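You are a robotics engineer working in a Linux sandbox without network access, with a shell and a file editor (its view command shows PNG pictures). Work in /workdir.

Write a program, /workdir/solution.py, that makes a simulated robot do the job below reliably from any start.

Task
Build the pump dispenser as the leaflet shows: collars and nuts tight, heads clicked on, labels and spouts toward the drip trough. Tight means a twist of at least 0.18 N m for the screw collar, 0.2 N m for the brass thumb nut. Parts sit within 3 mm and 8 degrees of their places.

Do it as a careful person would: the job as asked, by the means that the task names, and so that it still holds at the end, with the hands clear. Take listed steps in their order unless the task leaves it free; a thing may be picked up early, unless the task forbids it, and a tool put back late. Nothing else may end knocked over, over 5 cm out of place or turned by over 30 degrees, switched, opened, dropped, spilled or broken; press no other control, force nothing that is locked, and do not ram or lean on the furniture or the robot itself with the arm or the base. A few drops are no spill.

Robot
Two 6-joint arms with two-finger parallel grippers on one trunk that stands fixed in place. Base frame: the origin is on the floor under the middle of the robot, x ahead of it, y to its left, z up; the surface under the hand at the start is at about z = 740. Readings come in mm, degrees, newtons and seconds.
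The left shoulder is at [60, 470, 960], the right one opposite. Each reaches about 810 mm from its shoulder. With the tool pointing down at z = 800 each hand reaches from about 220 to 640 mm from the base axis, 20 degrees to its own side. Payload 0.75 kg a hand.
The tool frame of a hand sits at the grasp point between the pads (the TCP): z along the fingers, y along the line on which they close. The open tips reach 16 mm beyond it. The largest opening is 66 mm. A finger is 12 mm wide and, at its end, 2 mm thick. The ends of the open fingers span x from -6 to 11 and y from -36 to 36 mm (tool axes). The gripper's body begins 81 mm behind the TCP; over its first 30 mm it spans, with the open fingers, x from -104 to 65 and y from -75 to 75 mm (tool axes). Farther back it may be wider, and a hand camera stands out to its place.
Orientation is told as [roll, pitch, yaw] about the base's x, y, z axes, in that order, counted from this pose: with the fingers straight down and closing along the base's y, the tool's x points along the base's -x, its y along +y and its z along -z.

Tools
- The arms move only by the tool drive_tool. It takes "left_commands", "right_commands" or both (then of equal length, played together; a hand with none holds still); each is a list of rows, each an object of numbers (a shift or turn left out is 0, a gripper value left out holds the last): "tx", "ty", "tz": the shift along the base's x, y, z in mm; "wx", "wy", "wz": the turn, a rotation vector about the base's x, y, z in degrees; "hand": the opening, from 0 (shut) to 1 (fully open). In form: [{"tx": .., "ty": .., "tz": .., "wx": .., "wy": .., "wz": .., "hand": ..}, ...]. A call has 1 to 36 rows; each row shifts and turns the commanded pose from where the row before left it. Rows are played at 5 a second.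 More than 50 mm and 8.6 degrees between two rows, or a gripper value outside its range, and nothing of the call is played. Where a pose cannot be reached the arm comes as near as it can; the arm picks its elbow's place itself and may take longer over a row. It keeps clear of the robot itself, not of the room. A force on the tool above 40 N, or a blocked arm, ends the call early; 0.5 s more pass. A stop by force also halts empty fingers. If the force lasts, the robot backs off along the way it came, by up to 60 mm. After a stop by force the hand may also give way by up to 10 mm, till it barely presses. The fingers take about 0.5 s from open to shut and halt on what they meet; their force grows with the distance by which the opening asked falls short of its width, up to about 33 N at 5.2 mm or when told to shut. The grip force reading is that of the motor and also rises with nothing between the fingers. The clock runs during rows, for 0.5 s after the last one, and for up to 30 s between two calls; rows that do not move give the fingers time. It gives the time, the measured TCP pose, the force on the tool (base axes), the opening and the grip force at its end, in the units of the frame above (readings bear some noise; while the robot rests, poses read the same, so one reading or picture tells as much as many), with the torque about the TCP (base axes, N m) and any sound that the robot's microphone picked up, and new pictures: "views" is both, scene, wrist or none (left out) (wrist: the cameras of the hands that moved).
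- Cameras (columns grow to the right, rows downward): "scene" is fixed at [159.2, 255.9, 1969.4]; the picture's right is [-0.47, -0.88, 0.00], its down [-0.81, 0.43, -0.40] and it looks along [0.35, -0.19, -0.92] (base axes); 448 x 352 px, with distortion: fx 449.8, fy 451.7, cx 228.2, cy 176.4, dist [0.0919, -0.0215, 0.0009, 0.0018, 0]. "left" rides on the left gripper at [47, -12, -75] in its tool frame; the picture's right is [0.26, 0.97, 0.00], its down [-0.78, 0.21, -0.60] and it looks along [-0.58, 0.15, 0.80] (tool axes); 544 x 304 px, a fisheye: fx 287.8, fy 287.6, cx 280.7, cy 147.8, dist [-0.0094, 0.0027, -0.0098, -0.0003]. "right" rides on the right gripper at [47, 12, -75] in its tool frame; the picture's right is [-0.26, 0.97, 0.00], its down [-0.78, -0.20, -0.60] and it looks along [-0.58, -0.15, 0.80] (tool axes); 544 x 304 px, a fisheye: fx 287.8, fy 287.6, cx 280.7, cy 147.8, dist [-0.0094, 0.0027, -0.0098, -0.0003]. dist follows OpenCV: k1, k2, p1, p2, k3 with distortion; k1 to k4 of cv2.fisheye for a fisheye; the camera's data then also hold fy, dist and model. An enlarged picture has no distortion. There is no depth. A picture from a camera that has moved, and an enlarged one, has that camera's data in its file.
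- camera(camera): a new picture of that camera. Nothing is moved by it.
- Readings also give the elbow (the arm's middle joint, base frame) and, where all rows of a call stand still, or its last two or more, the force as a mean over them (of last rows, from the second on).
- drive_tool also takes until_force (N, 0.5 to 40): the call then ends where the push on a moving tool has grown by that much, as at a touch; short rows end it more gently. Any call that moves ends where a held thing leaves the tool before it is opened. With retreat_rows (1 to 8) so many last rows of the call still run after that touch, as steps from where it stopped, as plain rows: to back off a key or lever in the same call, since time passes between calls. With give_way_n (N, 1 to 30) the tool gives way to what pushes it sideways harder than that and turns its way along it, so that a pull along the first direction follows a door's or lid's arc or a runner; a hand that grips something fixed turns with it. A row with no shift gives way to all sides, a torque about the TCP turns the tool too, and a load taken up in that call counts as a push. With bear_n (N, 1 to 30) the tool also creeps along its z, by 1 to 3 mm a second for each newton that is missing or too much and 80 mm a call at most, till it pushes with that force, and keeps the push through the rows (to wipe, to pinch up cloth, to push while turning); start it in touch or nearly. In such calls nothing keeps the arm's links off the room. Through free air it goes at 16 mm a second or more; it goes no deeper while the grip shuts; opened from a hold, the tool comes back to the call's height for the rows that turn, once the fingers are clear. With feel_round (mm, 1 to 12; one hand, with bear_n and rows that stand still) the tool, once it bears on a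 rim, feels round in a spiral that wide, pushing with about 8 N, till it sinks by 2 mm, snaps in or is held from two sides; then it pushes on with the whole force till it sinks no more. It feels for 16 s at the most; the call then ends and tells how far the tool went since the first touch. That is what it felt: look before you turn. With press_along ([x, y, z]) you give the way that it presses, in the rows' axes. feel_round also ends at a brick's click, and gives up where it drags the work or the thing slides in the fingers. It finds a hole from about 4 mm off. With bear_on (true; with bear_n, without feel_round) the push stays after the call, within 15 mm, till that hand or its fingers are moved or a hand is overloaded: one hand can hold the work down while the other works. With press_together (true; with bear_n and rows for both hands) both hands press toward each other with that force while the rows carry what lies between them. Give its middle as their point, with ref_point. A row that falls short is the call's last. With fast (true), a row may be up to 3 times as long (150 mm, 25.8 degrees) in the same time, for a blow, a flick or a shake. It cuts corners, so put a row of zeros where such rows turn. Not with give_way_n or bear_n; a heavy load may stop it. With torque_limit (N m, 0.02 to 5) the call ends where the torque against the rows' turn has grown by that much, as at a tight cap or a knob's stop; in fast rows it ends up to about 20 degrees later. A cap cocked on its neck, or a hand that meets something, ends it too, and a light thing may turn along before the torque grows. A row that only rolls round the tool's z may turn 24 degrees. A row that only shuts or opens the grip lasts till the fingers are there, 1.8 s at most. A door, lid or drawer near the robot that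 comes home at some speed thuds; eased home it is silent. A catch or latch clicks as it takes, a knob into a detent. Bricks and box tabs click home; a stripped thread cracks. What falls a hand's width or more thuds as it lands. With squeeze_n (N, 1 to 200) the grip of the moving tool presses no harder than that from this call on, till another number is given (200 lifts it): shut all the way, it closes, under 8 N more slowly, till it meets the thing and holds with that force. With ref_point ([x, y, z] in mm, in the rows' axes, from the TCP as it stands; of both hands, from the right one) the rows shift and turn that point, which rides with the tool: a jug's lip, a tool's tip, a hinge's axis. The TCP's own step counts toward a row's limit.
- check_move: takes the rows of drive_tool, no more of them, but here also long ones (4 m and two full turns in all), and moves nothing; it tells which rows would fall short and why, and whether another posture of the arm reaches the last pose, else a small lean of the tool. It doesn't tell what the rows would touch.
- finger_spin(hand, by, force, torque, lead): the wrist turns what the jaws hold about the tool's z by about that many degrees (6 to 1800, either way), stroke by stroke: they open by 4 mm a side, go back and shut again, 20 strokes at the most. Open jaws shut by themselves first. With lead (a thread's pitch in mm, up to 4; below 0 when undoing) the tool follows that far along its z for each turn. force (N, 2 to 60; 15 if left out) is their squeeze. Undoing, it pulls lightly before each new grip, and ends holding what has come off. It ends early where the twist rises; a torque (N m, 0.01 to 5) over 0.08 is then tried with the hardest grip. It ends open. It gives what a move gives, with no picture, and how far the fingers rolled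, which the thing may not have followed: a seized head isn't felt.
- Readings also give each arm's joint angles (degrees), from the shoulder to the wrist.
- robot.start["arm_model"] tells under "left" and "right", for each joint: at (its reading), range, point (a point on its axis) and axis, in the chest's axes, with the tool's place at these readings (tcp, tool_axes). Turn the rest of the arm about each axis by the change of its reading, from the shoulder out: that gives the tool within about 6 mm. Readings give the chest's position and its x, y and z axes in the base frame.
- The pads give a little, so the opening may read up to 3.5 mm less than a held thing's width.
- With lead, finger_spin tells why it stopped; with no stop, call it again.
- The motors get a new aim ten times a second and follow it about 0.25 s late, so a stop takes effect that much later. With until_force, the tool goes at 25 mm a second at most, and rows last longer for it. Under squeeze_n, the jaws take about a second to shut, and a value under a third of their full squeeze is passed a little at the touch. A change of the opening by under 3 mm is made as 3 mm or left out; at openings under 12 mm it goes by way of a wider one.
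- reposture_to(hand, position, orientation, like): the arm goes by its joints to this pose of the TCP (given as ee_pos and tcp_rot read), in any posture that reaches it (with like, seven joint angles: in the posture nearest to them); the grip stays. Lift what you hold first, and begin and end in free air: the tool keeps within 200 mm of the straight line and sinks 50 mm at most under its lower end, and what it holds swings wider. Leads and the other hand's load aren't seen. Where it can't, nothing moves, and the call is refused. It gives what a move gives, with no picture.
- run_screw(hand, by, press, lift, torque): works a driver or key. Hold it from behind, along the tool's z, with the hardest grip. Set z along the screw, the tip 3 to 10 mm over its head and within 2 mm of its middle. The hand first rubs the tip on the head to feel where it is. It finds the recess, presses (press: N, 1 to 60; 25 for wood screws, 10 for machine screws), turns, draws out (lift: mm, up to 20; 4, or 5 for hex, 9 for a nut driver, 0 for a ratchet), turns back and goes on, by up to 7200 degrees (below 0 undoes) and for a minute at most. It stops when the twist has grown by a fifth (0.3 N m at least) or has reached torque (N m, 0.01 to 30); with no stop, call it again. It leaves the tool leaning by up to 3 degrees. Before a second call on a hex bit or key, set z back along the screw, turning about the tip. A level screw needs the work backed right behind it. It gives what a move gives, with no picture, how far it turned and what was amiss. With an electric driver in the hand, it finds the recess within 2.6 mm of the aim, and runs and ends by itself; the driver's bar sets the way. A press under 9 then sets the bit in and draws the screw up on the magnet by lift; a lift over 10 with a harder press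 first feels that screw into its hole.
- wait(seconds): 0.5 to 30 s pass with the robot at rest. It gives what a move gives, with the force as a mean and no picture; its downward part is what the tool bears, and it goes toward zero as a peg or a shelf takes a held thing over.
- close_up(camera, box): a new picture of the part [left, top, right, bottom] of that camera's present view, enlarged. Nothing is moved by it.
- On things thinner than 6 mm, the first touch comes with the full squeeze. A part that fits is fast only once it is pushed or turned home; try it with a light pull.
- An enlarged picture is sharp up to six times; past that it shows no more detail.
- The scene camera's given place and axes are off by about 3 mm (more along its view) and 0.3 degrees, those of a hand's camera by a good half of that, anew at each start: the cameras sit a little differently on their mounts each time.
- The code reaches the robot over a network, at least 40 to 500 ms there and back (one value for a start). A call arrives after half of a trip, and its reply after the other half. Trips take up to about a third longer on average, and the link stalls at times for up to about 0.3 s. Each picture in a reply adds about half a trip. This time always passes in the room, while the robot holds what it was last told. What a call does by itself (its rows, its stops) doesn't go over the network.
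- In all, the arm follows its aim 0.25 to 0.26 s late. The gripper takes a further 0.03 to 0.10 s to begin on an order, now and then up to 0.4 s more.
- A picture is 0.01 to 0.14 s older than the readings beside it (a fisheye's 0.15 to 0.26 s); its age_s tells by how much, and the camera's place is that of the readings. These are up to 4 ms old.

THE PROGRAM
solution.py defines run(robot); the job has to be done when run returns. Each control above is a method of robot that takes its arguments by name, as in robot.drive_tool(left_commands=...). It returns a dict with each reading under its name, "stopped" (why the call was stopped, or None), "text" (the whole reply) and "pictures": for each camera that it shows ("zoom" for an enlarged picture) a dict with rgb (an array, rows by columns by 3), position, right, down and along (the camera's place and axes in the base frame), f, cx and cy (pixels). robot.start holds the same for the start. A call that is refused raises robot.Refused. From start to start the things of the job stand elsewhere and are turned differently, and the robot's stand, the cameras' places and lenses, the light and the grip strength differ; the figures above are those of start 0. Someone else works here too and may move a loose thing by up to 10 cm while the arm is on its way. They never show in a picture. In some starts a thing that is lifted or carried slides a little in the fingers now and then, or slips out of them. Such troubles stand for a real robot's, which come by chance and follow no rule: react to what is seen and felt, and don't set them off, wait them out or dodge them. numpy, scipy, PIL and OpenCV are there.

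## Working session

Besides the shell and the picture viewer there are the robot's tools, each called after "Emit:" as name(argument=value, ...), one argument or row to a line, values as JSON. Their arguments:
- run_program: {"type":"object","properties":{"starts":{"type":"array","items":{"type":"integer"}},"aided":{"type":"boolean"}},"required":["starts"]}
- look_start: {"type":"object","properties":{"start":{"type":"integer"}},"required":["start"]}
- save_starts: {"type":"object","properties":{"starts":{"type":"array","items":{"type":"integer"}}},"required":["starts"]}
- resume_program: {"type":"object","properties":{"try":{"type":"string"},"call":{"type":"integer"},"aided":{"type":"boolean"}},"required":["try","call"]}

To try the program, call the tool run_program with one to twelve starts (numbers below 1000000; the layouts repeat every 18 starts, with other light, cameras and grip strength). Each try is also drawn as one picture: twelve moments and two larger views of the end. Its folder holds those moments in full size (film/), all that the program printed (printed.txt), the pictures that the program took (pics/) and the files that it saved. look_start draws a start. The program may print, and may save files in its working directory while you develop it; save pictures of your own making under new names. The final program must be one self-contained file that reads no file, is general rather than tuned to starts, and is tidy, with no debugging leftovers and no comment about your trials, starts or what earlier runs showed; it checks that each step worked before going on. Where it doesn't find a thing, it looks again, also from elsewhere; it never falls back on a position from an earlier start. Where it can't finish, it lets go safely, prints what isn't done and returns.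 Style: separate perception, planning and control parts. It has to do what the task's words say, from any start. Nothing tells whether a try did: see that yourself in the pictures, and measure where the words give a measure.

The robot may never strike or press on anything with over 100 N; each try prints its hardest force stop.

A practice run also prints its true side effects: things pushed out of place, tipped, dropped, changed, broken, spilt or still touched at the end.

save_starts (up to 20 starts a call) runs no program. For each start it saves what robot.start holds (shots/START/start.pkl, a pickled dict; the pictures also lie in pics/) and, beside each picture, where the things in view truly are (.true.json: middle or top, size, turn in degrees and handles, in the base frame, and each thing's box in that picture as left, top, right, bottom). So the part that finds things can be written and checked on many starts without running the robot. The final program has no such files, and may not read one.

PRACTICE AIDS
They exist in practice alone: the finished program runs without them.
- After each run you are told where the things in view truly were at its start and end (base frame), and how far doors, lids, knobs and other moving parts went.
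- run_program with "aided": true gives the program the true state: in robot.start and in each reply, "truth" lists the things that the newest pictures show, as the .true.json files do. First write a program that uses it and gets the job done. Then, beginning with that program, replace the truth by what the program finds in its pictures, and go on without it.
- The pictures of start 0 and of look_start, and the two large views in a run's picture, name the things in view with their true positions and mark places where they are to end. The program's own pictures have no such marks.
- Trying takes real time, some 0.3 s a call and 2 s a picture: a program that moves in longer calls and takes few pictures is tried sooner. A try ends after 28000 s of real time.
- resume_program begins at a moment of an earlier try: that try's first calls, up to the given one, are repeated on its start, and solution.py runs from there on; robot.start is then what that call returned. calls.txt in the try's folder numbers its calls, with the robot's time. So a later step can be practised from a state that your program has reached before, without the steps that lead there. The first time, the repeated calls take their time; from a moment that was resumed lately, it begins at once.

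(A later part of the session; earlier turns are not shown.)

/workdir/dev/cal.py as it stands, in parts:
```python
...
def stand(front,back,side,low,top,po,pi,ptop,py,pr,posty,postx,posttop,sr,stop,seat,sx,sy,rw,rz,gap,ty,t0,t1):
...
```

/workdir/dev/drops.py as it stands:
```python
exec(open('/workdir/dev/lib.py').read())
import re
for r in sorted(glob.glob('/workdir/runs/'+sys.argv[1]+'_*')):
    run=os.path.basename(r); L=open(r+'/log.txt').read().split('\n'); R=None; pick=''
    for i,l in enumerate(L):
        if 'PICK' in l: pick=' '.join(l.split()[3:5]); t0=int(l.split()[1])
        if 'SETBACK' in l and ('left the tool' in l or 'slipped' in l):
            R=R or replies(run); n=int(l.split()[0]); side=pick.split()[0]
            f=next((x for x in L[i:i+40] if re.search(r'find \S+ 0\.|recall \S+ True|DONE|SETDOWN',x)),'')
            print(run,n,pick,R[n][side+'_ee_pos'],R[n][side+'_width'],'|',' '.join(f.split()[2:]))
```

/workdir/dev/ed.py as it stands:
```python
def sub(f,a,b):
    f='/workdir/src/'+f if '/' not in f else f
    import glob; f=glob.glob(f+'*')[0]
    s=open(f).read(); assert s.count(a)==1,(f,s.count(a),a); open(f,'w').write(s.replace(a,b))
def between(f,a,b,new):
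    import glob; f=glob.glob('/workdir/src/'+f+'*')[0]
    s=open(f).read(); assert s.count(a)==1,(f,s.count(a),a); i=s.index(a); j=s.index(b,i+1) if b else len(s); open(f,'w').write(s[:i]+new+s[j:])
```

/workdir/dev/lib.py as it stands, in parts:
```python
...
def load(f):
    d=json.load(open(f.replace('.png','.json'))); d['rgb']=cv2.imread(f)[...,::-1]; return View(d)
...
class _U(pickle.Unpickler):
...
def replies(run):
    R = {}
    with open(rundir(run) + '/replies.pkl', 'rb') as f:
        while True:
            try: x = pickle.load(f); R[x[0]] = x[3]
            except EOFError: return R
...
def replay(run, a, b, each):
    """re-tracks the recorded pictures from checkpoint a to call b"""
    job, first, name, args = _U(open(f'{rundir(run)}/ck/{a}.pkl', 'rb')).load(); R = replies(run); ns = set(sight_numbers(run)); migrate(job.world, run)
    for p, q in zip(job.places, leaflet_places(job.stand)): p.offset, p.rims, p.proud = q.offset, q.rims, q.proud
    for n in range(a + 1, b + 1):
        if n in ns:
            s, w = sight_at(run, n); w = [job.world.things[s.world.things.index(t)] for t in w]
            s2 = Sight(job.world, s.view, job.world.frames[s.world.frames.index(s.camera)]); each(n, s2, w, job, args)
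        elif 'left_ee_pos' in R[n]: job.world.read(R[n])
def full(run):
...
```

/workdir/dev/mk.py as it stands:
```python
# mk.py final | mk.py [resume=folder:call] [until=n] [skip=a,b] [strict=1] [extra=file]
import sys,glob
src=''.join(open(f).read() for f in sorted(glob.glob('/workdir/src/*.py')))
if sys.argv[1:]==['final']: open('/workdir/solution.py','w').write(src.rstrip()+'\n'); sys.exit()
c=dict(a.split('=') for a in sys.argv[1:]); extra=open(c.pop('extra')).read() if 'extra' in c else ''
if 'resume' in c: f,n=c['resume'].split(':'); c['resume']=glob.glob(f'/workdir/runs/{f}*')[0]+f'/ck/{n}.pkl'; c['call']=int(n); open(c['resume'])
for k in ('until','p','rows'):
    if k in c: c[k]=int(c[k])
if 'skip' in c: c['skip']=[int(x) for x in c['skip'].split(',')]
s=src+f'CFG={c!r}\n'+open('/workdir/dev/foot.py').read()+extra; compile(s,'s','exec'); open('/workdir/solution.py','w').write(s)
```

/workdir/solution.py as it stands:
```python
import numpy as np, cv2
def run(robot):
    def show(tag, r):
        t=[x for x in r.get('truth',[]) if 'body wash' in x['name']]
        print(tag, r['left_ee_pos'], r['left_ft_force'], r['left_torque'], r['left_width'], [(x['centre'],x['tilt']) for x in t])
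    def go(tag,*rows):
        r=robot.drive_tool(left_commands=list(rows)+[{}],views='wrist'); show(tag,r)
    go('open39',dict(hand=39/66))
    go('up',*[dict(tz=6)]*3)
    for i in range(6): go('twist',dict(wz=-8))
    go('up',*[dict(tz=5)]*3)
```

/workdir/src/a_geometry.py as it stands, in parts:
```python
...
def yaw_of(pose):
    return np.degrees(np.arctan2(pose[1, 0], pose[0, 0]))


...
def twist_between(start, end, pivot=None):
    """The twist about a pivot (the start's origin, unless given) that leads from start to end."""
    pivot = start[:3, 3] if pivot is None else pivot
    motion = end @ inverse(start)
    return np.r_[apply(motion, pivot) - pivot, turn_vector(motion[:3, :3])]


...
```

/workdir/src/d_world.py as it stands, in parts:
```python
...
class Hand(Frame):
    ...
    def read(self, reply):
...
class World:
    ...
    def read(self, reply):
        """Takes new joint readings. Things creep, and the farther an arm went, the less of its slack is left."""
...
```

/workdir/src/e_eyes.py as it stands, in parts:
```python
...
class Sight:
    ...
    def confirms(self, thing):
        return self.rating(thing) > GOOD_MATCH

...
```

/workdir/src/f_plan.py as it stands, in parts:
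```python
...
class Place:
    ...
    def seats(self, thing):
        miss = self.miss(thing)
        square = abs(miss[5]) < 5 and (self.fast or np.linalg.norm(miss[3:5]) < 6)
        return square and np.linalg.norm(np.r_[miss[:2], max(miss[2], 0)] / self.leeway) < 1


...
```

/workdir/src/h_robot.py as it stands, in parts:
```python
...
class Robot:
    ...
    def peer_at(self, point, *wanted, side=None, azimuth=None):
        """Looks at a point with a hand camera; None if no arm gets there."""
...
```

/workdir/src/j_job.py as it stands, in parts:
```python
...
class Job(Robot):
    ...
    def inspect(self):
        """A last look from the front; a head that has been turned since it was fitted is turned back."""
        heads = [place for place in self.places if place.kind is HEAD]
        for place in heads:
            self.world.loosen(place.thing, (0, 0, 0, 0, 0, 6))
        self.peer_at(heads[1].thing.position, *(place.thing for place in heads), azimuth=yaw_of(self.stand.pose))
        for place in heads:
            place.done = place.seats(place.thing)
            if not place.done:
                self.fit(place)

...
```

```bash
cd /workdir && cat > /tmp/e.py <<'E'
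exec(open('/workdir/dev/ed.py').read())
sub('j','''        self.peer_at(heads[1].thing.position, *(place.thing for place in heads), azimuth=yaw_of(self.stand.pose))
        for place in heads:
            place.done = place.seats(place.thing)
''','''        things = [place.thing for place in heads]
        sight = self.peer_at(things[1].position, *things, azimuth=yaw_of(self.stand.pose))
        for place in heads:
            place.done = bool(sight) and sight.confirms(place.thing) and place.seats(place.thing)
''')
E
python /tmp/e.py; cat dev/fk; time dev/fk 2>&1 | cut -c1-200 | tail -22
```

```text
#!/bin/bash
# planning test on all layouts, brief output
cd /workdir; export OMP_NUM_THREADS=1; (python dev/fake.py 0 1 2 3 4 5 6 7 8 > /tmp/f1.txt 2>&1 & python dev/fake.py 9 10 11 12 13 14 15 16 17 > /tmp/f2.txt 2>&1; wait)
cat /tmp/f1.txt /tmp/f2.txt | tr -d '\n' | sed "s/==/\n/g" | sed "s/  */ /g; s/ t0)/)/g; s/[LR]:[a-z]*([0-2]\.[0-9]\( t[12].\)\?)//g; s/ [>o]//g; s/'stand [0-9.]*',\?//g; s/! \[ *\]//g; s/L:tube([23]\.. t..)//g; s/L:trou(6..)//; s/'stand -[0-4]\..',\?//g; s/! \[ *\]//g; s/L:tube([345][^)]*)//g; s/! \['stand -2.4'\]//; s/calls.*//; s/  */ /g" | cut -c1-400

 0 DRAG left c4.9 y-3 t24 [-115. 199.] L:trou(5.2) sim 897s 
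 1 DRAG left c7.4 y-0 t40 [-107. 78.] DRAG left c2.0 y-0 t0 [-41. 57.] L:trou(5.2) x315 x315 sim 887s 
 2 DRAG left c2.6 y-3 t8 [-111. 100.] L:trou(5.1) x305 x305 sim 845s 
 3 DRAG left c4.2 y-1 t24 [-141. 127.] L:trou(5.2) sim 860s 
 4 DRAG left c6.4 y-1 t40 [-118. 162.] L:trou(5.2) sim 866s 
 5 DRAG left c4.7 y-3 t24 [-48. 225.] L:trou(5.2) R:head(4.3 t46) sim 833s 
 6 DRAG left c5.0 y-3 t24 [-147. 163.] L:trou(5.3) sim 889s 
 7 R:head(3.6 t24) x275 x265 DRAG right c5.0 y1 t32 [-220. 0.] DRAG left c4.3 y-3 t24 [ 0. 220.] L:trou(5.2) x315 x265 R:bar(5.6) x295 x255 x295 R:head(5.3) L:head(3.0 t24) sim 1027s 
 8 DRAG left c9.8 y-2 t40 [-39. 68.] DRAG left c3.4 y-0 t16 [-94. 129.] ! ['dip tube 0.3'] L:trou(3.3 t26) L:trou(5.2) sim 904s 
 9 DRAG left c2.9 y-3 t16 [-127. 141.] L:trou(5.1) sim 827s 
 10 DRAG left c4.2 y-0 t32 [-183. 81.] L:trou(5.2) x275 R:bar(3.2 t25) ! [ 'bar rest 3.3'] x315 x275 x285 R:head(5.6) L:head(3.0 t12) sim 897s 
 11 x315 DRAG left c4.5 y-0 t32 [-120. 0.] x295 DRAG left c2.2 y-1 t0 [-50. 87.] L:trou(5.3) x305 x315 x275 x285 R:head(5.3) L:head(3.9 t12) sim 951s 
 12 DRAG left c9.2 y-1 t40 [-104. 116.] DRAG left c2.0 y-4 t8 [-53. 73.] L:trou(5.1) sim 898s 
 13 DRAG left c6.2 y-0 t32 [-129. 178.] L:trou(5.1) sim 875s 
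 14 DRAG left c3.3 y-0 t24 [-146. 65.] L:trou(5.2) x315 sim 826s 
 15 DRAG left c4.3 y-0 t32 [-120. 0.] DRAG left c2.0 y-4 t8 [-25. 117.] R:bar(5.7 t30) x295 sim 862s 
 16 DRAG left c3.1 y-3 t16 [-69. 155.] L:trou(5.4) sim 852s 
 17 DRAG left c3.9 y-3 t16 [-90. 156.] L:trou(5.4) sim 865s 
real	6m45.266s
user	12m47.066s
sys	0m2.409s
```

```bash
cd /workdir && cp -r src keep/src_v9 && python dev/mk.py; df -h /workdir | tail -1; du -sh runs
```

```text
/dev/vda        252G   16G   66G  20% /
14G	runs
```

Emit:
run_program(
  starts=[57,42,45,65,67,123,90,74,100,76,116,97],
)

```text
start 57: the program ran to its end; ended at 1743 s after 923 calls; force stops 0; side effects: none; picture: runs/040_start57/film.png
truly, at the start (base frame, mm): dispenser stand middle [586.0, 109.0, 812.0], turned -91.0 degrees; drip trough middle [419.0, 79.0, 749.0], turned -120.0 degrees; shampoo flask middle [476.0, 312.0, 793.0], turned -67.0 degrees; dip tube middle [660.0, 425.0, 821.0], turned -84.0 degrees; conditioner flask middle [383.0, 288.0, 793.0], turned -114.0 degrees; dip tube middle [666.0, 365.0, 821.0], turned -84.0 degrees; body wash flask middle [519.0, 458.0, 793.0], turned -75.0 degrees; dip tube middle [672.0, 305.0, 821.0], turned -84.0 degrees; locking bar middle [599.0, -230.0, 762.0], turned -96.0 degrees; screw collar middle [427.0, -58.0, 748.0], turned -101.0 degrees; pump head middle [557.0, -68.0, 751.0], turned -95.0 degrees; screw collar middle [375.0, -65.0, 748.0], turned -100.0 degrees; pump head middle [473.0, -137.0, 751.0], turned -134.0 degrees; screw collar middle [388.0, -184.0, 748.0], turned -125.0 degrees; pump head middle [455.0, -212.0, 751.0], turned -78.0 degrees; brass thumb nut middle [533.0, -282.0, 747.0], turned -128.0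 degrees
truly, at the end (base frame, mm): dispenser stand middle [431.0, 218.0, 812.0], turned -90.0 degrees; drip trough middle [397.0, 219.0, 759.0], turned -90.0 degrees; shampoo flask middle [452.0, 284.0, 803.0], turned -90.0 degrees; dip tube middle [452.0, 284.0, 829.0], turned 31.0 degrees; conditioner flask middle [452.0, 218.0, 803.0], turned -92.0 degrees; dip tube middle [452.0, 218.0, 829.0], turned 85.0 degrees; body wash flask middle [452.0, 152.0, 803.0], turned -91.0 degrees; dip tube middle [452.0, 152.0, 829.0], turned -21.0 degrees; locking bar middle [452.0, 218.0, 866.0], turned -90.0 degrees; screw collar middle [452.0, 152.0, 853.0], turned -109.0 degrees; pump head middle [433.0, 218.0, 897.0], turned -91.0 degrees; screw collar middle [452.0, 284.0, 853.0], turned -70.0 degrees; pump head middle [433.0, 284.0, 897.0], turned -91.0 degrees; screw collar middle [452.0, 218.0, 853.0], turned -35.0 degrees; pump head middle [433.0, 152.0, 897.0], turned -90.0 degrees; brass thumb nut middle [451.0, 106.0, 878.0], turned 85.0 degrees
The dispenser is built.

start 42: the program ran to its end; ended at 1838 s after 1072 calls; force stops 0; side effects: none; picture: runs/040_start42/film.png
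truly, at the start (base frame, mm): dispenser stand middle [575.0, 65.0, 812.0], turned -82.0 degrees; drip trough middle [431.0, 36.0, 749.0], turned -104.0 degrees; shampoo flask middle [429.0, 203.0, 793.0], turned -81.0 degrees; dip tube middle [567.0, 393.0, 821.0], turned -73.0 degrees; conditioner flask middle [469.0, 299.0, 793.0], turned -62.0 degrees; dip tube middle [584.0, 335.0, 821.0], turned -73.0 degrees; body wash flask middle [459.0, 393.0, 793.0], turned -127.0 degrees; dip tube middle [601.0, 278.0, 821.0], turned -73.0 degrees; locking bar middle [617.0, -270.0, 762.0], turned -87.0 degrees; screw collar middle [390.0, -129.0, 748.0], turned -72.0 degrees; pump head middle [570.0, -110.0, 751.0], turned -102.0 degrees; screw collar middle [458.0, -164.0, 748.0], turned -66.0 degrees; pump head middle [525.0, -218.0, 751.0], turned -87.0 degrees; screw collar middle [356.0, -204.0, 748.0], turned -108.0 degrees; pump head middle [455.0, -280.0, 751.0], turned -85.0 degrees; brass thumb nut middle [421.0, -344.0, 747.0], turned -82.0 degrees
truly, at the end (base frame, mm): dispenser stand middle [330.0, 140.0, 812.0], turned -82.0 degrees; drip trough middle [296.0, 136.0, 759.0], turned -82.0 degrees; shampoo flask middle [341.0, 208.0, 803.0], turned -83.0 degrees; dip tube middle [341.0, 208.0, 829.0], turned -112.0 degrees; conditioner flask middle [351.0, 142.0, 803.0], turned -82.0 degrees; body wash flask middle [360.0, 77.0, 803.0], turned -83.0 degrees; dip tube middle [360.0, 77.0, 829.0], turned 169.0 degrees; locking bar middle [351.0, 143.0, 866.0], turned -82.0 degrees; screw collar middle [341.0, 208.0, 853.0], turned -138.0 degrees; pump head middle [323.0, 205.0, 897.0], turned -82.0 degrees; screw collar middle [360.0, 77.0, 853.0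], turned 97.0 degrees; pump head middle [334.0, 140.0, 897.0], turned -83.0 degrees; screw collar middle [351.0, 142.0, 853.0], turned -83.0 degrees; pump head middle [342.0, 75.0, 897.0], turned -83.0 degrees; brass thumb nut middle [335.0, 254.0, 878.0], turned 174.0 degrees; brass thumb nut middle [366.0, 32.0, 878.0], turned 12.0 degrees
Trying again, as the thumb nut is not on its thread.
Trying again, as the pump head slipped out of the fingers.
The dispenser is built.

start 45: the program ran to its end; ended at 1805 s after 1007 calls; force stops 0; side effects: none; picture: runs/040_start45/film.png
truly, at the start (base frame, mm): dispenser stand middle [582.0, 130.0, 812.0], turned -67.0 degrees; drip trough middle [382.0, 137.0, 749.0], turned -73.0 degrees; shampoo flask middle [349.0, 281.0, 793.0], turned -77.0 degrees; dip tube middle [657.0, 476.0, 821.0], turned -118.0 degrees; conditioner flask middle [443.0, 349.0, 793.0], turned -111.0 degrees; dip tube middle [629.0, 423.0, 821.0], turned -118.0 degrees; body wash flask middle [332.0, 439.0, 793.0], turned -79.0 degrees; dip tube middle [600.0, 370.0, 821.0], turned -118.0 degrees; locking bar middle [630.0, -169.0, 762.0], turned -97.0 degrees; screw collar middle [362.0, -54.0, 748.0], turned -98.0 degrees; pump head middle [437.0, -49.0, 751.0], turned -62.0 degrees; screw collar middle [447.0, -113.0, 748.0], turned -117.0 degrees; pump head middle [540.0, -144.0, 751.0], turned -68.0 degrees; screw collar middle [423.0, -179.0, 748.0], turned -59.0 degrees; pump head middle [488.0, -241.0, 751.0], turned -124.0 degrees; brass thumb nut middle [578.0, -329.0, 747.0], turned -74.0 degrees
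truly, at the end (base frame, mm): dispenser stand middle [452.0, 309.0, 812.0], turned -42.0 degrees; drip trough middle [429.0, 284.0, 759.0], turned -42.0 degrees; shampoo flask middle [417.0, 369.0, 803.0], turned -43.0 degrees; dip tube middle [516.0, 282.0, 829.0], turned -10.0 degrees; conditioner flask middle [467.0, 325.0, 803.0], turned -43.0 degrees; body wash flask middle [516.0, 281.0, 803.0], turned -42.0 degrees; dip tube middle [418.0, 369.0, 829.0], turned -165.0 degrees; locking bar middle [466.0, 326.0, 866.0], turned -42.0 degrees; screw collar middle [516.0, 281.0, 853.0], turned 91.0 degrees; pump head middle [504.0, 268.0, 897.0], turned -43.0 degrees; screw collar middle [417.0, 369.0, 853.0], turned -112.0 degrees; pump head middle [454.0, 311.0, 897.0], turned -43.0 degrees; screw collar middle [467.0, 325.0, 853.0], turned -137.0 degrees; pump head middle [405.0, 355.0, 897.0], turned -44.0 degrees; brass thumb nut middle [383.0, 399.0, 878.0], turned 167.0 degrees; brass thumb nut middle [550.0, 250.0, 878.0], turned 129.0 degrees
Trying again, as the pump head does not go in.
The dispenser is built.

start 65: the program ran to its end; ended at 1789 s after 1067 calls; force stops 0; side effects: none; picture: runs/040_start65/film.png
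truly, at the start (base frame, mm): dispenser stand middle [601.0, 86.0, 812.0], turned -106.0 degrees; drip trough middle [420.0, 97.0, 749.0], turned -92.0 degrees; shampoo flask middle [341.0, 160.0, 793.0], turned -118.0 degrees; dip tube middle [617.0, 388.0, 821.0], turned -88.0 degrees; conditioner flask middle [533.0, 328.0, 793.0], turned -61.0 degrees; dip tube middle [619.0, 328.0, 821.0], turned -88.0 degrees; body wash flask middle [451.0, 304.0, 793.0], turned -85.0 degrees; dip tube middle [621.0, 268.0, 821.0], turned -88.0 degrees; locking bar middle [648.0, -272.0, 762.0], turned -65.0 degrees; screw collar middle [472.0, -71.0, 748.0], turned -74.0 degrees; pump head middle [589.0, -101.0, 751.0], turned -90.0 degrees; screw collar middle [372.0, -123.0, 748.0], turned -60.0 degrees; pump head middle [462.0, -121.0, 751.0], turned -89.0 degrees; screw collar middle [457.0, -223.0, 748.0], turned -127.0 degrees; pump head middle [484.0, -170.0, 751.0], turned -96.0 degrees; brass thumb nut middle [336.0, -213.0, 747.0], turned -127.0 degrees
truly, at the end (base frame, mm): dispenser stand middle [450.0, 177.0, 812.0], turned -107.0 degrees; drip trough middle [418.0, 187.0, 759.0], turned -107.0 degrees; shampoo flask middle [489.0, 234.0, 803.0], turned -108.0 degrees; dip tube middle [489.0, 234.0, 829.0], turned -88.0 degrees; conditioner flask middle [470.0, 170.0, 803.0], turned -108.0 degrees; body wash flask middle [451.0, 107.0, 803.0], turned -108.0 degrees; dip tube middle [451.0, 107.0, 829.0], turned 175.0 degrees; locking bar middle [470.0, 170.0, 866.0], turned -107.0 degrees; screw collar middle [451.0, 107.0, 853.0], turned -29.0 degrees; pump head middle [433.0, 113.0, 898.0], turned -108.0 degrees; screw collar middle [470.0, 170.0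, 853.0], turned 29.0 degrees; pump head middle [452.0, 176.0, 897.0], turned -108.0 degrees; screw collar middle [489.0, 234.0, 853.0], turned 71.0 degrees; pump head middle [471.0, 239.0, 897.0], turned -108.0 degrees; brass thumb nut middle [503.0, 278.0, 878.0], turned 105.0 degrees; brass thumb nut middle [437.0, 63.0, 878.0], turned 170.0 degrees
Trying again, as the screw collar is not where it was.
The dispenser is built.

start 67: the program ran to its end; ended at 1832 s after 990 calls; force stops 0; side effects: none; picture: runs/040_start67/film.png
truly, at the start (base frame, mm): dispenser stand middle [572.0, 29.0, 812.0], turned -93.0 degrees; drip trough middle [431.0, 65.0, 749.0], turned -97.0 degrees; shampoo flask middle [435.0, 235.0, 793.0], turned -69.0 degrees; dip tube middle [713.0, 344.0, 821.0], turned -104.0 degrees; conditioner flask middle [594.0, 311.0, 793.0], turned -81.0 degrees; dip tube middle [699.0, 285.0, 821.0], turned -104.0 degrees; body wash flask middle [454.0, 327.0, 793.0], turned -97.0 degrees; dip tube middle [685.0, 227.0, 821.0], turned -104.0 degrees; locking bar middle [644.0, -318.0, 762.0], turned -90.0 degrees; screw collar middle [455.0, -112.0, 748.0], turned -82.0 degrees; pump head middle [579.0, -145.0, 751.0], turned -86.0 degrees; screw collar middle [333.0, -133.0, 748.0], turned -123.0 degrees; pump head middle [560.0, -192.0, 751.0], turned -88.0 degrees; screw collar middle [340.0, -281.0, 748.0], turned -64.0 degrees; pump head middle [433.0, -291.0, 751.0], turned -73.0 degrees; brass thumb nut middle [527.0, -416.0, 747.0], turned -119.0 degrees
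truly, at the end (base frame, mm): dispenser stand middle [416.0, 194.0, 812.0], turned -93.0 degrees; drip trough middle [382.0, 196.0, 759.0], turned -93.0 degrees; shampoo flask middle [441.0, 258.0, 803.0], turned -94.0 degrees; dip tube middle [441.0, 259.0, 829.0], turned -51.0 degrees; conditioner flask middle [437.0, 193.0, 803.0], turned -95.0 degrees; dip tube middle [438.0, 193.0, 829.0], turned -19.0 degrees; body wash flask middle [433.0, 127.0, 803.0], turned -95.0 degrees; dip tube middle [433.0, 127.0, 829.0], turned -93.0 degrees; locking bar middle [437.0, 194.0, 866.0], turned -94.0 degrees; screw collar middle [437.0, 193.0, 853.0], turned -107.0 degrees; pump head middle [419.0, 194.0, 897.0], turned -94.0 degrees; screw collar middle [433.0, 127.0, 853.0], turned -176.0 degrees; pump head middle [423.0, 260.0, 897.0], turned -94.0 degrees; screw collar middle [441.0, 258.0, 853.0], turned -16.0 degrees; pump head middle [415.0, 128.0, 897.0], turned -94.0 degrees; brass thumb nut middle [430.0, 81.0, 878.0], turned 79.0 degrees
The dispenser is built.

start 123: the program ran to its end; ended at 1846 s after 1029 calls; force stops 0; side effects: none; picture: runs/040_start123/film.png
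truly, at the start (base frame, mm): dispenser stand middle [580.0, 83.0, 812.0], turned -90.0 degrees; drip trough middle [462.0, 54.0, 749.0], turned -106.0 degrees; shampoo flask middle [381.0, 250.0, 793.0], turned -71.0 degrees; dip tube middle [558.0, 380.0, 821.0], turned -98.0 degrees; conditioner flask middle [431.0, 319.0, 793.0], turned -101.0 degrees; dip tube middle [550.0, 320.0, 821.0], turned -98.0 degrees; body wash flask middle [400.0, 429.0, 793.0], turned -85.0 degrees; dip tube middle [541.0, 261.0, 821.0], turned -98.0 degrees; locking bar middle [714.0, -240.0, 762.0], turned -67.0 degrees; screw collar middle [330.0, -43.0, 748.0], turned -84.0 degrees; pump head middle [526.0, -157.0, 751.0], turned -81.0 degrees; screw collar middle [362.0, -136.0, 748.0], turned -110.0 degrees; pump head middle [435.0, -146.0, 751.0], turned -63.0 degrees; screw collar middle [434.0, -264.0, 748.0], turned -119.0 degrees; pump head middle [572.0, -216.0, 751.0], turned -77.0 degrees; brass thumb nut middle [580.0, -323.0, 747.0], turned -115.0 degrees
truly, at the end (base frame, mm): dispenser stand middle [371.0, 184.0, 812.0], turned -93.0 degrees; drip trough middle [337.0, 186.0, 759.0], turned -93.0 degrees; shampoo flask middle [395.0, 248.0, 803.0], turned -93.0 degrees; dip tube middle [388.0, 116.0, 829.0], turned -138.0 degrees; conditioner flask middle [392.0, 183.0, 803.0], turned -95.0 degrees; dip tube middle [391.0, 182.0, 829.0], turned -122.0 degrees; body wash flask middle [388.0, 116.0, 803.0], turned -94.0 degrees; dip tube middle [395.0, 247.0, 829.0], turned -108.0 degrees; locking bar middle [392.0, 182.0, 866.0], turned 87.0 degrees; screw collar middle [388.0, 116.0, 853.0], turned 40.0 degrees; pump head middle [369.0, 116.0, 897.0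], turned -92.0 degrees; screw collar middle [392.0, 183.0, 853.0], turned 52.0 degrees; pump head middle [373.0, 184.0, 897.0], turned -95.0 degrees; screw collar middle [395.0, 248.0, 853.0], turned -140.0 degrees; pump head middle [377.0, 249.0, 897.0], turned -94.0 degrees; brass thumb nut middle [398.0, 294.0, 878.0], turned -135.0 degrees
Trying again, as the screw collar is not where it was.
Trying again, as the thumb nut is not on its thread.
The dispenser is built.

start 90: the program ran to its end; ended at 1657 s after 982 calls; force stops 0; side effects: none; picture: runs/040_start90/film.png
truly, at the start (base frame, mm): dispenser stand middle [573.0, 53.0, 812.0], turned -85.0 degrees; drip trough middle [405.0, 40.0, 749.0], turned -104.0 degrees; shampoo flask middle [511.0, 244.0, 793.0], turned -111.0 degrees; dip tube middle [669.0, 391.0, 821.0], turned -85.0 degrees; conditioner flask middle [437.0, 248.0, 793.0], turned -67.0 degrees; dip tube middle [674.0, 331.0, 821.0], turned -85.0 degrees; body wash flask middle [589.0, 296.0, 793.0], turned -93.0 degrees; dip tube middle [679.0, 271.0, 821.0], turned -85.0 degrees; locking bar middle [641.0, -311.0, 762.0], turned -94.0 degrees; screw collar middle [396.0, -146.0, 748.0], turned -64.0 degrees; pump head middle [541.0, -118.0, 751.0], turned -113.0 degrees; screw collar middle [433.0, -206.0, 748.0], turned -99.0 degrees; pump head middle [510.0, -194.0, 751.0], turned -115.0 degrees; screw collar middle [327.0, -158.0, 748.0], turned -59.0 degrees; pump head middle [423.0, -276.0, 751.0], turned -108.0 degrees; brass thumb nut middle [359.0, -360.0, 747.0], turned -124.0 degrees
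truly, at the end (base frame, mm): dispenser stand middle [383.0, 185.0, 812.0], turned -86.0 degrees; drip trough middle [349.0, 183.0, 759.0], turned 94.0 degrees; shampoo flask middle [399.0, 252.0, 803.0], turned -86.0 degrees; dip tube middle [399.0, 251.0, 829.0], turned 21.0 degrees; conditioner flask middle [404.0, 186.0, 803.0], turned -87.0 degrees; dip tube middle [404.0, 187.0, 829.0], turned -55.0 degrees; body wash flask middle [409.0, 120.0, 803.0], turned -87.0 degrees; dip tube middle [410.0, 121.0, 829.0], turned -13.0 degrees; locking bar middle [403.0, 187.0, 866.0], turned -86.0 degrees; screw collar middle [409.0, 120.0, 853.0], turned 166.0 degrees; pump head middle [385.0, 186.0, 897.0], turned -87.0 degrees; screw collar middle [399.0, 252.0, 853.0], turned -158.0 degrees; pump head middle [380.0, 250.0, 897.0], turned -87.0 degrees; screw collar middle [404.0, 186.0, 853.0], turned -76.0 degrees; pump head middle [391.0, 119.0, 897.0], turned -86.0 degrees; brass thumb nut middle [396.0, 298.0, 878.0], turned 91.0 degrees
Trying again, as the fingers missed the dip tube.
Trying again, as the screw collar is not where it was.
Trying again, as the stand is not where it was.
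The dispenser is built.

start 74: the program ran to its end; ended at 1859 s after 966 calls; force stops 0; side effects: none; picture: runs/040_start74/film.png
truly, at the start (base frame, mm): dispenser stand middle [519.0, 119.0, 812.0], turned -85.0 degrees; drip trough middle [387.0, 90.0, 749.0], turned -62.0 degrees; shampoo flask middle [548.0, 372.0, 793.0], turned -76.0 degrees; dip tube middle [646.0, 431.0, 821.0], turned -89.0 degrees; conditioner flask middle [333.0, 358.0, 793.0], turned -67.0 degrees; dip tube middle [647.0, 371.0, 821.0], turned -89.0 degrees; body wash flask middle [386.0, 490.0, 793.0], turned -52.0 degrees; dip tube middle [648.0, 311.0, 821.0], turned -89.0 degrees; locking bar middle [637.0, -196.0, 762.0], turned -76.0 degrees; screw collar middle [400.0, -96.0, 748.0], turned -71.0 degrees; pump head middle [482.0, -94.0, 751.0], turned -93.0 degrees; screw collar middle [413.0, -165.0, 748.0], turned -80.0 degrees; pump head middle [481.0, -164.0, 751.0], turned -87.0 degrees; screw collar middle [487.0, -212.0, 748.0], turned -85.0 degrees; pump head middle [551.0, -210.0, 751.0], turned -80.0 degrees; brass thumb nut middle [419.0, -253.0, 747.0], turned -47.0 degrees
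truly, at the end (base frame, mm): dispenser stand middle [355.0, 151.0, 812.0], turned -70.0 degrees; drip trough middle [323.0, 139.0, 759.0], turned -70.0 degrees; shampoo flask middle [352.0, 220.0, 803.0], turned -71.0 degrees; dip tube middle [352.0, 220.0, 829.0], turned 66.0 degrees; conditioner flask middle [374.0, 157.0, 803.0], turned -71.0 degrees; dip tube middle [374.0, 157.0, 829.0], turned -141.0 degrees; body wash flask middle [397.0, 96.0, 803.0], turned -71.0 degrees; dip tube middle [397.0, 95.0, 829.0], turned 72.0 degrees; locking bar middle [376.0, 157.0, 866.0], turned -70.0 degrees; screw collar middle [374.0, 157.0, 853.0], turned 41.0 degrees; pump head middle [380.0, 89.0, 897.0], turned -71.0 degrees; screw collar middle [397.0, 96.0, 853.0], turned 13.0 degrees; pump head middle [357.0, 151.0, 898.0], turned -71.0 degrees; screw collar middle [352.0, 220.0, 853.0], turned -23.0 degrees; pump head middle [335.0, 214.0, 898.0], turned -73.0 degrees; brass thumb nut middle [336.0, 263.0, 878.0], turned -136.0 degrees
Trying again, as the right arm stopped: out of reach.
The dispenser is built.

start 100: the program ran to its end; ended at 1844 s after 957 calls; force stops 0; side effects: none; picture: runs/040_start100/film.png
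truly, at the start (base frame, mm): dispenser stand middle [596.0, 97.0, 812.0], turned -105.0 degrees; drip trough middle [413.0, 89.0, 749.0], turned -82.0 degrees; shampoo flask middle [333.0, 155.0, 793.0], turned -57.0 degrees; dip tube middle [569.0, 437.0, 821.0], turned -70.0 degrees; conditioner flask middle [348.0, 287.0, 793.0], turned -89.0 degrees; dip tube middle [589.0, 381.0, 821.0], turned -70.0 degrees; body wash flask middle [452.0, 372.0, 793.0], turned -101.0 degrees; dip tube middle [609.0, 324.0, 821.0], turned -70.0 degrees; locking bar middle [683.0, -215.0, 762.0], turned -79.0 degrees; screw collar middle [389.0, -48.0, 748.0], turned -110.0 degrees; pump head middle [463.0, -69.0, 751.0], turned -76.0 degrees; screw collar middle [426.0, -161.0, 748.0], turned -114.0 degrees; pump head middle [569.0, -98.0, 751.0], turned -105.0 degrees; screw collar middle [493.0, -273.0, 748.0], turned -84.0 degrees; pump head middle [579.0, -184.0, 751.0], turned -48.0 degrees; brass thumb nut middle [437.0, -313.0, 747.0], turned -57.0 degrees
truly, at the end (base frame, mm): dispenser stand middle [433.0, 207.0, 812.0], turned -106.0 degrees; drip trough middle [401.0, 217.0, 759.0], turned 74.0 degrees; shampoo flask middle [472.0, 264.0, 803.0], turned -106.0 degrees; dip tube middle [472.0, 264.0, 829.0], turned -105.0 degrees; conditioner flask middle [453.0, 201.0, 803.0], turned -106.0 degrees; dip tube middle [453.0, 201.0, 829.0], turned 134.0 degrees; body wash flask middle [435.0, 138.0, 803.0], turned -107.0 degrees; dip tube middle [435.0, 138.0, 829.0], turned -142.0 degrees; locking bar middle [453.0, 201.0, 866.0], turned -106.0 degrees; screw collar middle [453.0, 201.0, 853.0], turned -33.0 degrees; pump head middle [454.0, 268.0, 898.0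], turned -104.0 degrees; screw collar middle [435.0, 138.0, 853.0], turned -17.0 degrees; pump head middle [417.0, 143.0, 898.0], turned -104.0 degrees; screw collar middle [472.0, 264.0, 853.0], turned -53.0 degrees; pump head middle [435.0, 205.0, 898.0], turned -103.0 degrees; brass thumb nut middle [484.0, 309.0, 878.0], turned -164.0 degrees
The dispenser is built.

start 76: the program ran to its end; ended at 1843 s after 922 calls; force stops 0; side effects: none; picture: runs/040_start76/film.png
truly, at the start (base frame, mm): dispenser stand middle [580.0, 42.0, 812.0], turned -122.0 degrees; drip trough middle [393.0, 44.0, 749.0], turned -84.0 degrees; shampoo flask middle [374.0, 191.0, 793.0], turned -100.0 degrees; dip tube middle [596.0, 430.0, 821.0], turned -103.0 degrees; conditioner flask middle [564.0, 234.0, 793.0], turned -72.0 degrees; dip tube middle [582.0, 372.0, 821.0], turned -103.0 degrees; body wash flask middle [336.0, 383.0, 793.0], turned -79.0 degrees; dip tube middle [568.0, 313.0, 821.0], turned -103.0 degrees; locking bar middle [602.0, -252.0, 762.0], turned -82.0 degrees; screw collar middle [376.0, -132.0, 748.0], turned -83.0 degrees; pump head middle [519.0, -137.0, 751.0], turned -95.0 degrees; screw collar middle [445.0, -146.0, 748.0], turned -71.0 degrees; pump head middle [473.0, -209.0, 751.0], turned -104.0 degrees; screw collar middle [329.0, -241.0, 748.0], turned -73.0 degrees; pump head middle [513.0, -309.0, 751.0], turned -106.0 degrees; brass thumb nut middle [450.0, -362.0, 747.0], turned -94.0 degrees
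truly, at the end (base frame, mm): dispenser stand middle [401.0, 160.0, 812.0], turned -113.0 degrees; drip trough middle [370.0, 174.0, 759.0], turned -113.0 degrees; shampoo flask middle [446.0, 213.0, 803.0], turned -114.0 degrees; dip tube middle [394.0, 91.0, 829.0], turned -152.0 degrees; conditioner flask middle [420.0, 152.0, 803.0], turned -114.0 degrees; body wash flask middle [394.0, 91.0, 803.0], turned -114.0 degrees; dip tube middle [446.0, 213.0, 829.0], turned -144.0 degrees; locking bar middle [421.0, 151.0, 866.0], turned -113.0 degrees; screw collar middle [446.0, 213.0, 853.0], turned -31.0 degrees; pump head middle [429.0, 220.0, 897.0], turned -113.0 degrees; screw collar middle [394.0, 91.0, 853.0], turned -44.0 degrees; pump head middle [403.0, 158.0, 897.0], turned -113.0 degrees; screw collar middle [420.0, 152.0, 853.0], turned 180.0 degrees; pump head middle [378.0, 98.0, 898.0], turned -113.0 degrees; brass thumb nut middle [464.0, 255.0, 878.0], turned -122.0 degrees; brass thumb nut middle [377.0, 49.0, 878.0], turned -74.0 degrees
Trying again, as the shampoo flask slipped out of the fingers.
Trying again, as the pump head is not where it was.
The dispenser is built.

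start 116: the program ran to its end; ended at 1703 s after 959 calls; force stops 0; side effects: none; picture: runs/040_start116/film.png
truly, at the start (base frame, mm): dispenser stand middle [602.0, 42.0, 812.0], turned -90.0 degrees; drip trough middle [418.0, -40.0, 749.0], turned -82.0 degrees; shampoo flask middle [448.0, 170.0, 793.0], turned -61.0 degrees; dip tube middle [646.0, 364.0, 821.0], turned -100.0 degrees; conditioner flask middle [442.0, 251.0, 793.0], turned -109.0 degrees; dip tube middle [635.0, 305.0, 821.0], turned -100.0 degrees; body wash flask middle [447.0, 384.0, 793.0], turned -57.0 degrees; dip tube middle [624.0, 246.0, 821.0], turned -100.0 degrees; locking bar middle [648.0, -243.0, 762.0], turned -72.0 degrees; screw collar middle [474.0, -190.0, 748.0], turned -77.0 degrees; pump head middle [542.0, -132.0, 751.0], turned -119.0 degrees; screw collar middle [360.0, -205.0, 748.0], turned -123.0 degrees; pump head middle [501.0, -259.0, 751.0], turned -116.0 degrees; screw collar middle [496.0, -372.0, 748.0], turned -67.0 degrees; pump head middle [523.0, -321.0, 751.0], turned -92.0 degrees; brass thumb nut middle [339.0, -318.0, 747.0], turned -119.0 degrees
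truly, at the end (base frame, mm): dispenser stand middle [327.0, 126.0, 812.0], turned -92.0 degrees; drip trough middle [293.0, 129.0, 759.0], turned -92.0 degrees; shampoo flask middle [351.0, 191.0, 803.0], turned -93.0 degrees; dip tube middle [351.0, 191.0, 829.0], turned -44.0 degrees; conditioner flask middle [349.0, 125.0, 803.0], turned -93.0 degrees; dip tube middle [348.0, 125.0, 829.0], turned 164.0 degrees; body wash flask middle [346.0, 60.0, 803.0], turned -94.0 degrees; dip tube middle [346.0, 59.0, 829.0], turned -3.0 degrees; locking bar middle [348.0, 125.0, 866.0], turned -92.0 degrees; screw collar middle [351.0, 191.0, 853.0], turned -167.0 degrees; pump head middle [327.0, 60.0, 898.0], turned -92.0 degrees; screw collar middle [349.0, 125.0, 853.0], turned -158.0 degrees; pump head middle [330.0, 126.0, 897.0], turned -93.0 degrees; screw collar middle [346.0, 60.0, 853.0], turned -165.0 degrees; pump head middle [333.0, 192.0, 898.0], turned -93.0 degrees; brass thumb nut middle [352.0, 238.0, 878.0], turned -46.0 degrees
The dispenser is built.

start 97: the program ran to its end; ended at 1830 s after 918 calls; force stops 0; side effects: none; picture: runs/040_start97/film.png
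truly, at the start (base frame, mm): dispenser stand middle [605.0, -96.0, 812.0], turned -104.0 degrees; drip trough middle [431.0, -25.0, 749.0], turned -80.0 degrees; shampoo flask middle [428.0, 123.0, 793.0], turned -94.0 degrees; dip tube middle [647.0, 240.0, 821.0], turned -95.0 degrees; conditioner flask middle [523.0, 93.0, 793.0], turned -78.0 degrees; dip tube middle [642.0, 180.0, 821.0], turned -95.0 degrees; body wash flask middle [432.0, 302.0, 793.0], turned -74.0 degrees; dip tube middle [638.0, 121.0, 821.0], turned -95.0 degrees; locking bar middle [629.0, -406.0, 762.0], turned -89.0 degrees; screw collar middle [392.0, -246.0, 748.0], turned -60.0 degrees; pump head middle [491.0, -267.0, 751.0], turned -72.0 degrees; screw collar middle [345.0, -309.0, 748.0], turned -84.0 degrees; pump head middle [509.0, -331.0, 751.0], turned -64.0 degrees; screw collar middle [429.0, -336.0, 748.0], turned -80.0 degrees; pump head middle [484.0, -406.0, 751.0], turned -79.0 degrees; brass thumb nut middle [329.0, -380.0, 747.0], turned -84.0 degrees
truly, at the end (base frame, mm): dispenser stand middle [389.0, 165.0, 812.0], turned -91.0 degrees; drip trough middle [355.0, 167.0, 759.0], turned 89.0 degrees; shampoo flask middle [411.0, 231.0, 803.0], turned -93.0 degrees; dip tube middle [411.0, 231.0, 829.0], turned -168.0 degrees; conditioner flask middle [410.0, 165.0, 803.0], turned -93.0 degrees; dip tube middle [409.0, 165.0, 829.0], turned 8.0 degrees; body wash flask middle [408.0, 99.0, 803.0], turned -93.0 degrees; dip tube middle [408.0, 99.0, 829.0], turned -4.0 degrees; locking bar middle [409.0, 166.0, 866.0], turned 89.0 degrees; screw collar middle [410.0, 165.0, 853.0], turned -157.0 degrees; pump head middle [390.0, 99.0, 898.0], turned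 -91.0 degrees; screw collar middle [408.0, 99.0, 853.0], turned 27.0 degrees; pump head middle [391.0, 165.0, 897.0], turned -91.0 degrees; screw collar middle [411.0, 231.0, 853.0], turned 16.0 degrees; pump head middle [393.0, 232.0, 897.0], turned -91.0 degrees; brass thumb nut middle [407.0, 53.0, 878.0], turned 125.0 degrees
Trying again, as the pump head does not sit right.
The dispenser is built.
```

```bash
cd /workdir; cat > dev/walk.py <<'E'
exec(open('/workdir/dev/lib.py').read())
import re
for r in sorted(glob.glob('/workdir/runs/'+sys.argv[1]+'_*')):
    L=open(r+'/log.txt').read().split('\n'); ck={}; tw={}; step=0
    for l in L:
        w=l.split()
        if 'STEP' in l: step=int(w[3]); ck[step]=int(w[0])
        if ' tw ' in l and step in (9,10,11,13,14): tw[step]=max(tw.get(step,0),float(w[-1]))
    P={k:_U(open(f'{r}/ck/{n}.pkl','rb')).load()[0].stand.pose for k,n in ck.items() if k in (2,9,10,11,12,13,14,15,18)}
    ks=sorted(P); d=[twist_between(P[a],P[b]) for a,b in zip(ks,ks[1:])]
    print(r[-8:],' '.join(f'{k}:{x[0]:.0f},{x[1]:.0f},{x[5]:.0f}' for k,x in zip(ks,d)),'| tw',*tw.values())
E
python dev/walk.py 040
```

```text
start100 2:-0,0,-0 9:0,1,0 10:-0,-0,0 11:1,-1,-0 12:-1,0,0 13:-1,0,0 14:-0,-0,-1 15:0,-0,0 | tw 0.51 0.57 0.56 0.45 0.45
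start116 2:-1,-1,-0 9:2,1,0 10:-0,-0,0 11:-0,0,0 12:-0,-0,0 13:1,0,0 14:-1,1,-1 15:-1,-1,0 | tw 0.43 0.57 0.45 0.48 0.43
start123 2:-0,1,-0 9:-2,-1,0 10:2,2,-1 11:-0,-1,1 12:1,-0,0 13:0,1,0 14:-12,21,-4 15:-1,0,0 | tw 0.7 0.45 0.47 0.46 0.44
_start42 2:-0,-1,-0 9:-0,-0,0 10:-0,-0,-0 11:0,-0,0 12:0,-1,1 13:-1,0,-1 14:-5,1,-3 15:-1,-0,-0 | tw 0.4 0.41 0.52 0.52 0.5
_start45 2:1,1,-0 9:-1,0,0 10:1,0,0 11:-0,-1,0 12:1,1,0 13:1,1,0 14:-3,-1,-1 15:1,0,0 | tw 0.63 0.42 0.54 0.47 0.46
_start57 2:-0,1,-0 9:0,1,0 10:-1,-0,0 11:-0,-1,0 12:1,-0,0 13:2,-1,-0 14:-2,2,-0 15:-0,-0,0 | tw 0.52 0.44 0.51 0.47 0.5
_start65 2:-1,0,0 9:-0,1,-0 10:-0,-0,0 11:-1,0,-0 12:1,0,0 13:-0,-0,0 14:-1,0,-0 15:-0,-0,-0 | tw 0.51 0.44 0.47 0.45 0.42
_start67 2:3,-0,0 9:-1,-0,0 10:-0,-0,-0 11:-1,0,0 12:1,-0,1 13:0,1,0 14:-7,-1,-3 15:0,-0,-0 | tw 0.42 0.42 0.72 0.44 0.43
_start74 2:0,-2,0 9:-1,-0,-0 10:-0,-0,0 11:0,0,-0 12:0,-0,0 13:-0,0,-0 14:-1,0,0 15:-0,-1,0 | tw 0.41 0.56 0.49 0.43 0.49
_start76 2:0,0,-0 9:-0,0,0 10:-1,0,-0 11:-0,-0,0 12:1,-0,-0 13:1,0,0 14:-1,-0,0 15:0,0,-0 | tw 0.47 0.47 0.49 0.49 0.44
_start90 2:0,1,-0 9:-0,0,0 10:0,-0,-0 11:-1,0,0 12:0,-0,0 13:2,0,0 14:-6,-0,-3 15:-1,-1,0 | tw 0.54 0.43 0.5 0.5 0.49
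_start97 2:-0,1,0 9:0,-1,0 10:-0,0,0 11:0,-0,-0 12:0,0,1 13:-0,0,-0 14:-4,-0,-2 15:0,0,-0 | tw 0.4 0.42 0.54 0.49 0.43
```

```bash
cd /workdir && grep -n "SETBACK" runs/040_*/log.txt | cut -c10-150; n=$(grep "not on its" runs/040_start123/log.txt | awk '{print $1}'); dev/lg 040_start123 $((n-26)) $((n+1)) 150 | grep -v miss
```

```text
start123/log.txt:53:  53    96 SETBACK the screw collar is not where it was
start123/log.txt:1172: 816  1493 SETBACK the thumb nut is not on its thread
start42/log.txt:903: 618  1043 SETBACK the thumb nut is not on its thread
start42/log.txt:1306: 915  1588 SETBACK the pump head slipped out of the fingers
start45/log.txt:1421: 976  1750 SETBACK the pump head does not go in
start65/log.txt:95:  91   140 SETBACK the screw collar is not where it was
start74/log.txt:423: 298   546 SETBACK the right arm stopped: out of reach
start76/log.txt:24:  28    54 SETBACK the shampoo flask slipped out of the fingers
start76/log.txt:1117: 766  1560 SETBACK the pump head is not where it was
start90/log.txt:370: 269   425 SETBACK the fingers missed the dip tube
start90/log.txt:419: 296   476 SETBACK the screw collar is not where it was
start90/log.txt:1253: 887  1511 SETBACK the stand is not where it was
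start97/log.txt:1209: 859  1723 SETBACK the pump head does not sit right
 790  1445   move l 3 err [ 0.1  0.1 -1.9  0.2 -0.   0. ]  
 791  1447   opening 0 9 24.0 7.5
 792  1451   move l 0 touch err [-0.5 -0.2 -2.1 -0.3  0.1  0.2] [3.1, -4.1, -5.2] tw 0.10
 793  1452   move l 0 touch err [ 0.1 -0.  -0.  -0.1  0.1  0.1] [2.9, -2.3, -0.4] tw 0.04
 794  1453   opening 37 36.8 0.0
 795  1455   move l 2 err [-0.4  0.6 -0.3 -0.   0.3 -0.1]  
 796  1459   move l 2 err [ 0.1 -0.9 -0.1 -0.1 -0.3 -0.2]  
 797  1459   look 0.7s  nut 0.53 d0.2/0.1 stand 0.79 d0.2/0.1 | bar90 tub69
 798  1462   opening 0 200 24.8 27.2
 799  1463   move l 0 touch err [-0.  -0.8 -0.3 -0.2 -0.3  0.3] [-2.6, 2.5, 3.9] tw 0.10
 800  1465   move l 0 touch err [-0.3 -0.8 -0.2 -0.1 -0.   0.5] [-7.2, 8.2, 0.7] tw 0.12
 801  1467   move l 1 touch err [-1.2 -1.3 -0.3 -0.4  0.1  0.1] [-2.5, 2.2, 0.1] tw 0.10
 802  1469   move l 0 touch err [-1.4 -1.2 -0.4 -0.2  0.2  0.4] [-7.2, 8.1, 0.2] tw 0.26
 803  1471   move l 0 touch err [-1.6 -1.1 -0.3 -0.2  0.4  0.6] [-0.5, -1.3, 0.0] tw 0.36
 804  1472   move l 1 touch err [-2.4 -1.6 -0.1 -0.3  0.5  0.7] [-3.9, 2.2, -1.2] tw 0.34
 805  1474   move l 1 touch err [-3.4 -1.9 -0.3 -0.2  0.6  0.4] [2.0, -6.5, 4.6] tw 0.25
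 806  1476   move l 2 touch err [-5.1 -1.9 -0.4 -0.2  0.7 -0.3] [0.8, -4.6, 5.1] tw 0.15
 807  1478   move l 2 touch err [-6.9 -1.6 -0.5  0.1  1.1 -0.5] [-11.6, 10.2, 4.7] tw 0.09
 808  1480   move l 2 touch err [-7.1  0.7 -0.7  0.7  1.1 -0.1] [-13.3, 14.1, 5.6] tw 0.05
 809  1482   move l 3 touch err [-6.6  3.7 -0.3  1.1  1.4  0.6] [-12.0, 13.8, 8.0] tw 0.29
 810  1483   move l 6 touch err [-6.  -0.1 -1.3  0.5  0.7 -0.1] [-2.6, 0.1, 0.1] tw -0.03
 811  1484   opening 37 37.6 0.2
 812  1486   move l 1 err [-0.7 -0.7 -1.5  0.   0.4  0.2]  
 813  1489   move l 19 err [-13.2 -15.1   1.   -1.5  -0.1  -2. ]  
 814  1489   look 0.6s  nut 0.58 d9.1/0.5 stand 0.72 d8.1/0.4 | tro75 bar88
 815  1492   move l 5 err [-19.1 -19.8  -0.7  -0.7  -0.4  -3. ]  
 816  1493   opening 0 200 0.0 19.8
 816  1493 SETBACK the thumb nut is not on its thread
 817  1494   opening 37 37.2 0.7
```

```bash
cd /workdir && cat > dev/strokes.py <<'E'
exec(open('/workdir/dev/lib.py').read())
import re
S=[]
for r in sorted(glob.glob('/workdir/runs/'+sys.argv[1]+'_*')):
    L=open(r+'/log.txt').read().split('\n'); step=0; R=replies(os.path.basename(r)); cur=None
    for l in L:
        w=l.split()
        if 'STEP' in l: step=int(w[3])
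        if step not in (9,10,11,13,14): continue
        if 'opening 0 200' in l: cur=[]; p0=np.array(R[int(w[0])]['left_ee_pos']); S.append((r[-3:],step,float(w[-1]),cur))
        elif ' tw ' in l and cur is not None: cur.append((np.linalg.norm((R[int(w[0])]['left_ee_pos']-p0)[:2]),float(w[-1])))
        elif 'miss' not in l: cur=None
S=[s for s in S if len(s[3])>1]
free=[d for s in S for i,(d,t) in enumerate(s[3][:-1]) if max(x[1] for x in s[3][:i+1])<.24]
print(len(S),'free walk',np.percentile(free,(50,90,97,99)))
for nut in (0,1):
    T=[s for s in S if (s[1]>12)==nut]
    print('walk at peak',np.percentile([max(s[3],key=lambda x:x[1])[0] for s in T],(50,75,90,97)),'max walk',np.percentile([max(s[3])[0] for s in T],(50,75,90,97)))
for run in dict.fromkeys(s[0] for s in S):
    print(run,round(np.median([s[2] for s in S if s[0]==run])),' | '.join(' '.join('%.0f'%(100*max(x[1] for x in s[3]))+'*'*int(max(s[3])[0]>4) for s in S if s[:2]==(run,k)) for k in (9,10,11,13,14)))
E
python dev/strokes.py 040
```

```text
82 free walk [0.85 1.98 2.5  2.64]
walk at peak [0.9  1.6  2.1  3.84] max walk [1.41 1.85 2.58 4.06]
walk at peak [0.81 1.33 2.02 2.78] max walk [1.26 1.88 2.83 7.51]
100 26 51 | 19 57 | 56 | 34 45 | 31 45
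116 33 18 43 | 57 | 45 | 48 | 43
123 27 70* | 45 | 47 | 17 46 | 36* 36* 44
t42 29 40 | 16 41* | 52 | 52 | 50
t45 33 63 | 42 | 54 | 47 | 46
t57 33 52 | 17 44 | 17 51 | 41 47* | 39 50
t65 33 51 | 18 44 | 16 47 | 45 | 42
t67 33 17 42 | 42 | 17 72 | 40 44 | 43
t74 31 41 | 17 56 | 14 49 | 43 | 49
t76 33 47 | 47 | 49 | 37 49 | 39 44
t90 33 54 | 43 | 50 | 50 | 49
t97 29 40 | 42 | 54 | 49 | 37 43
```

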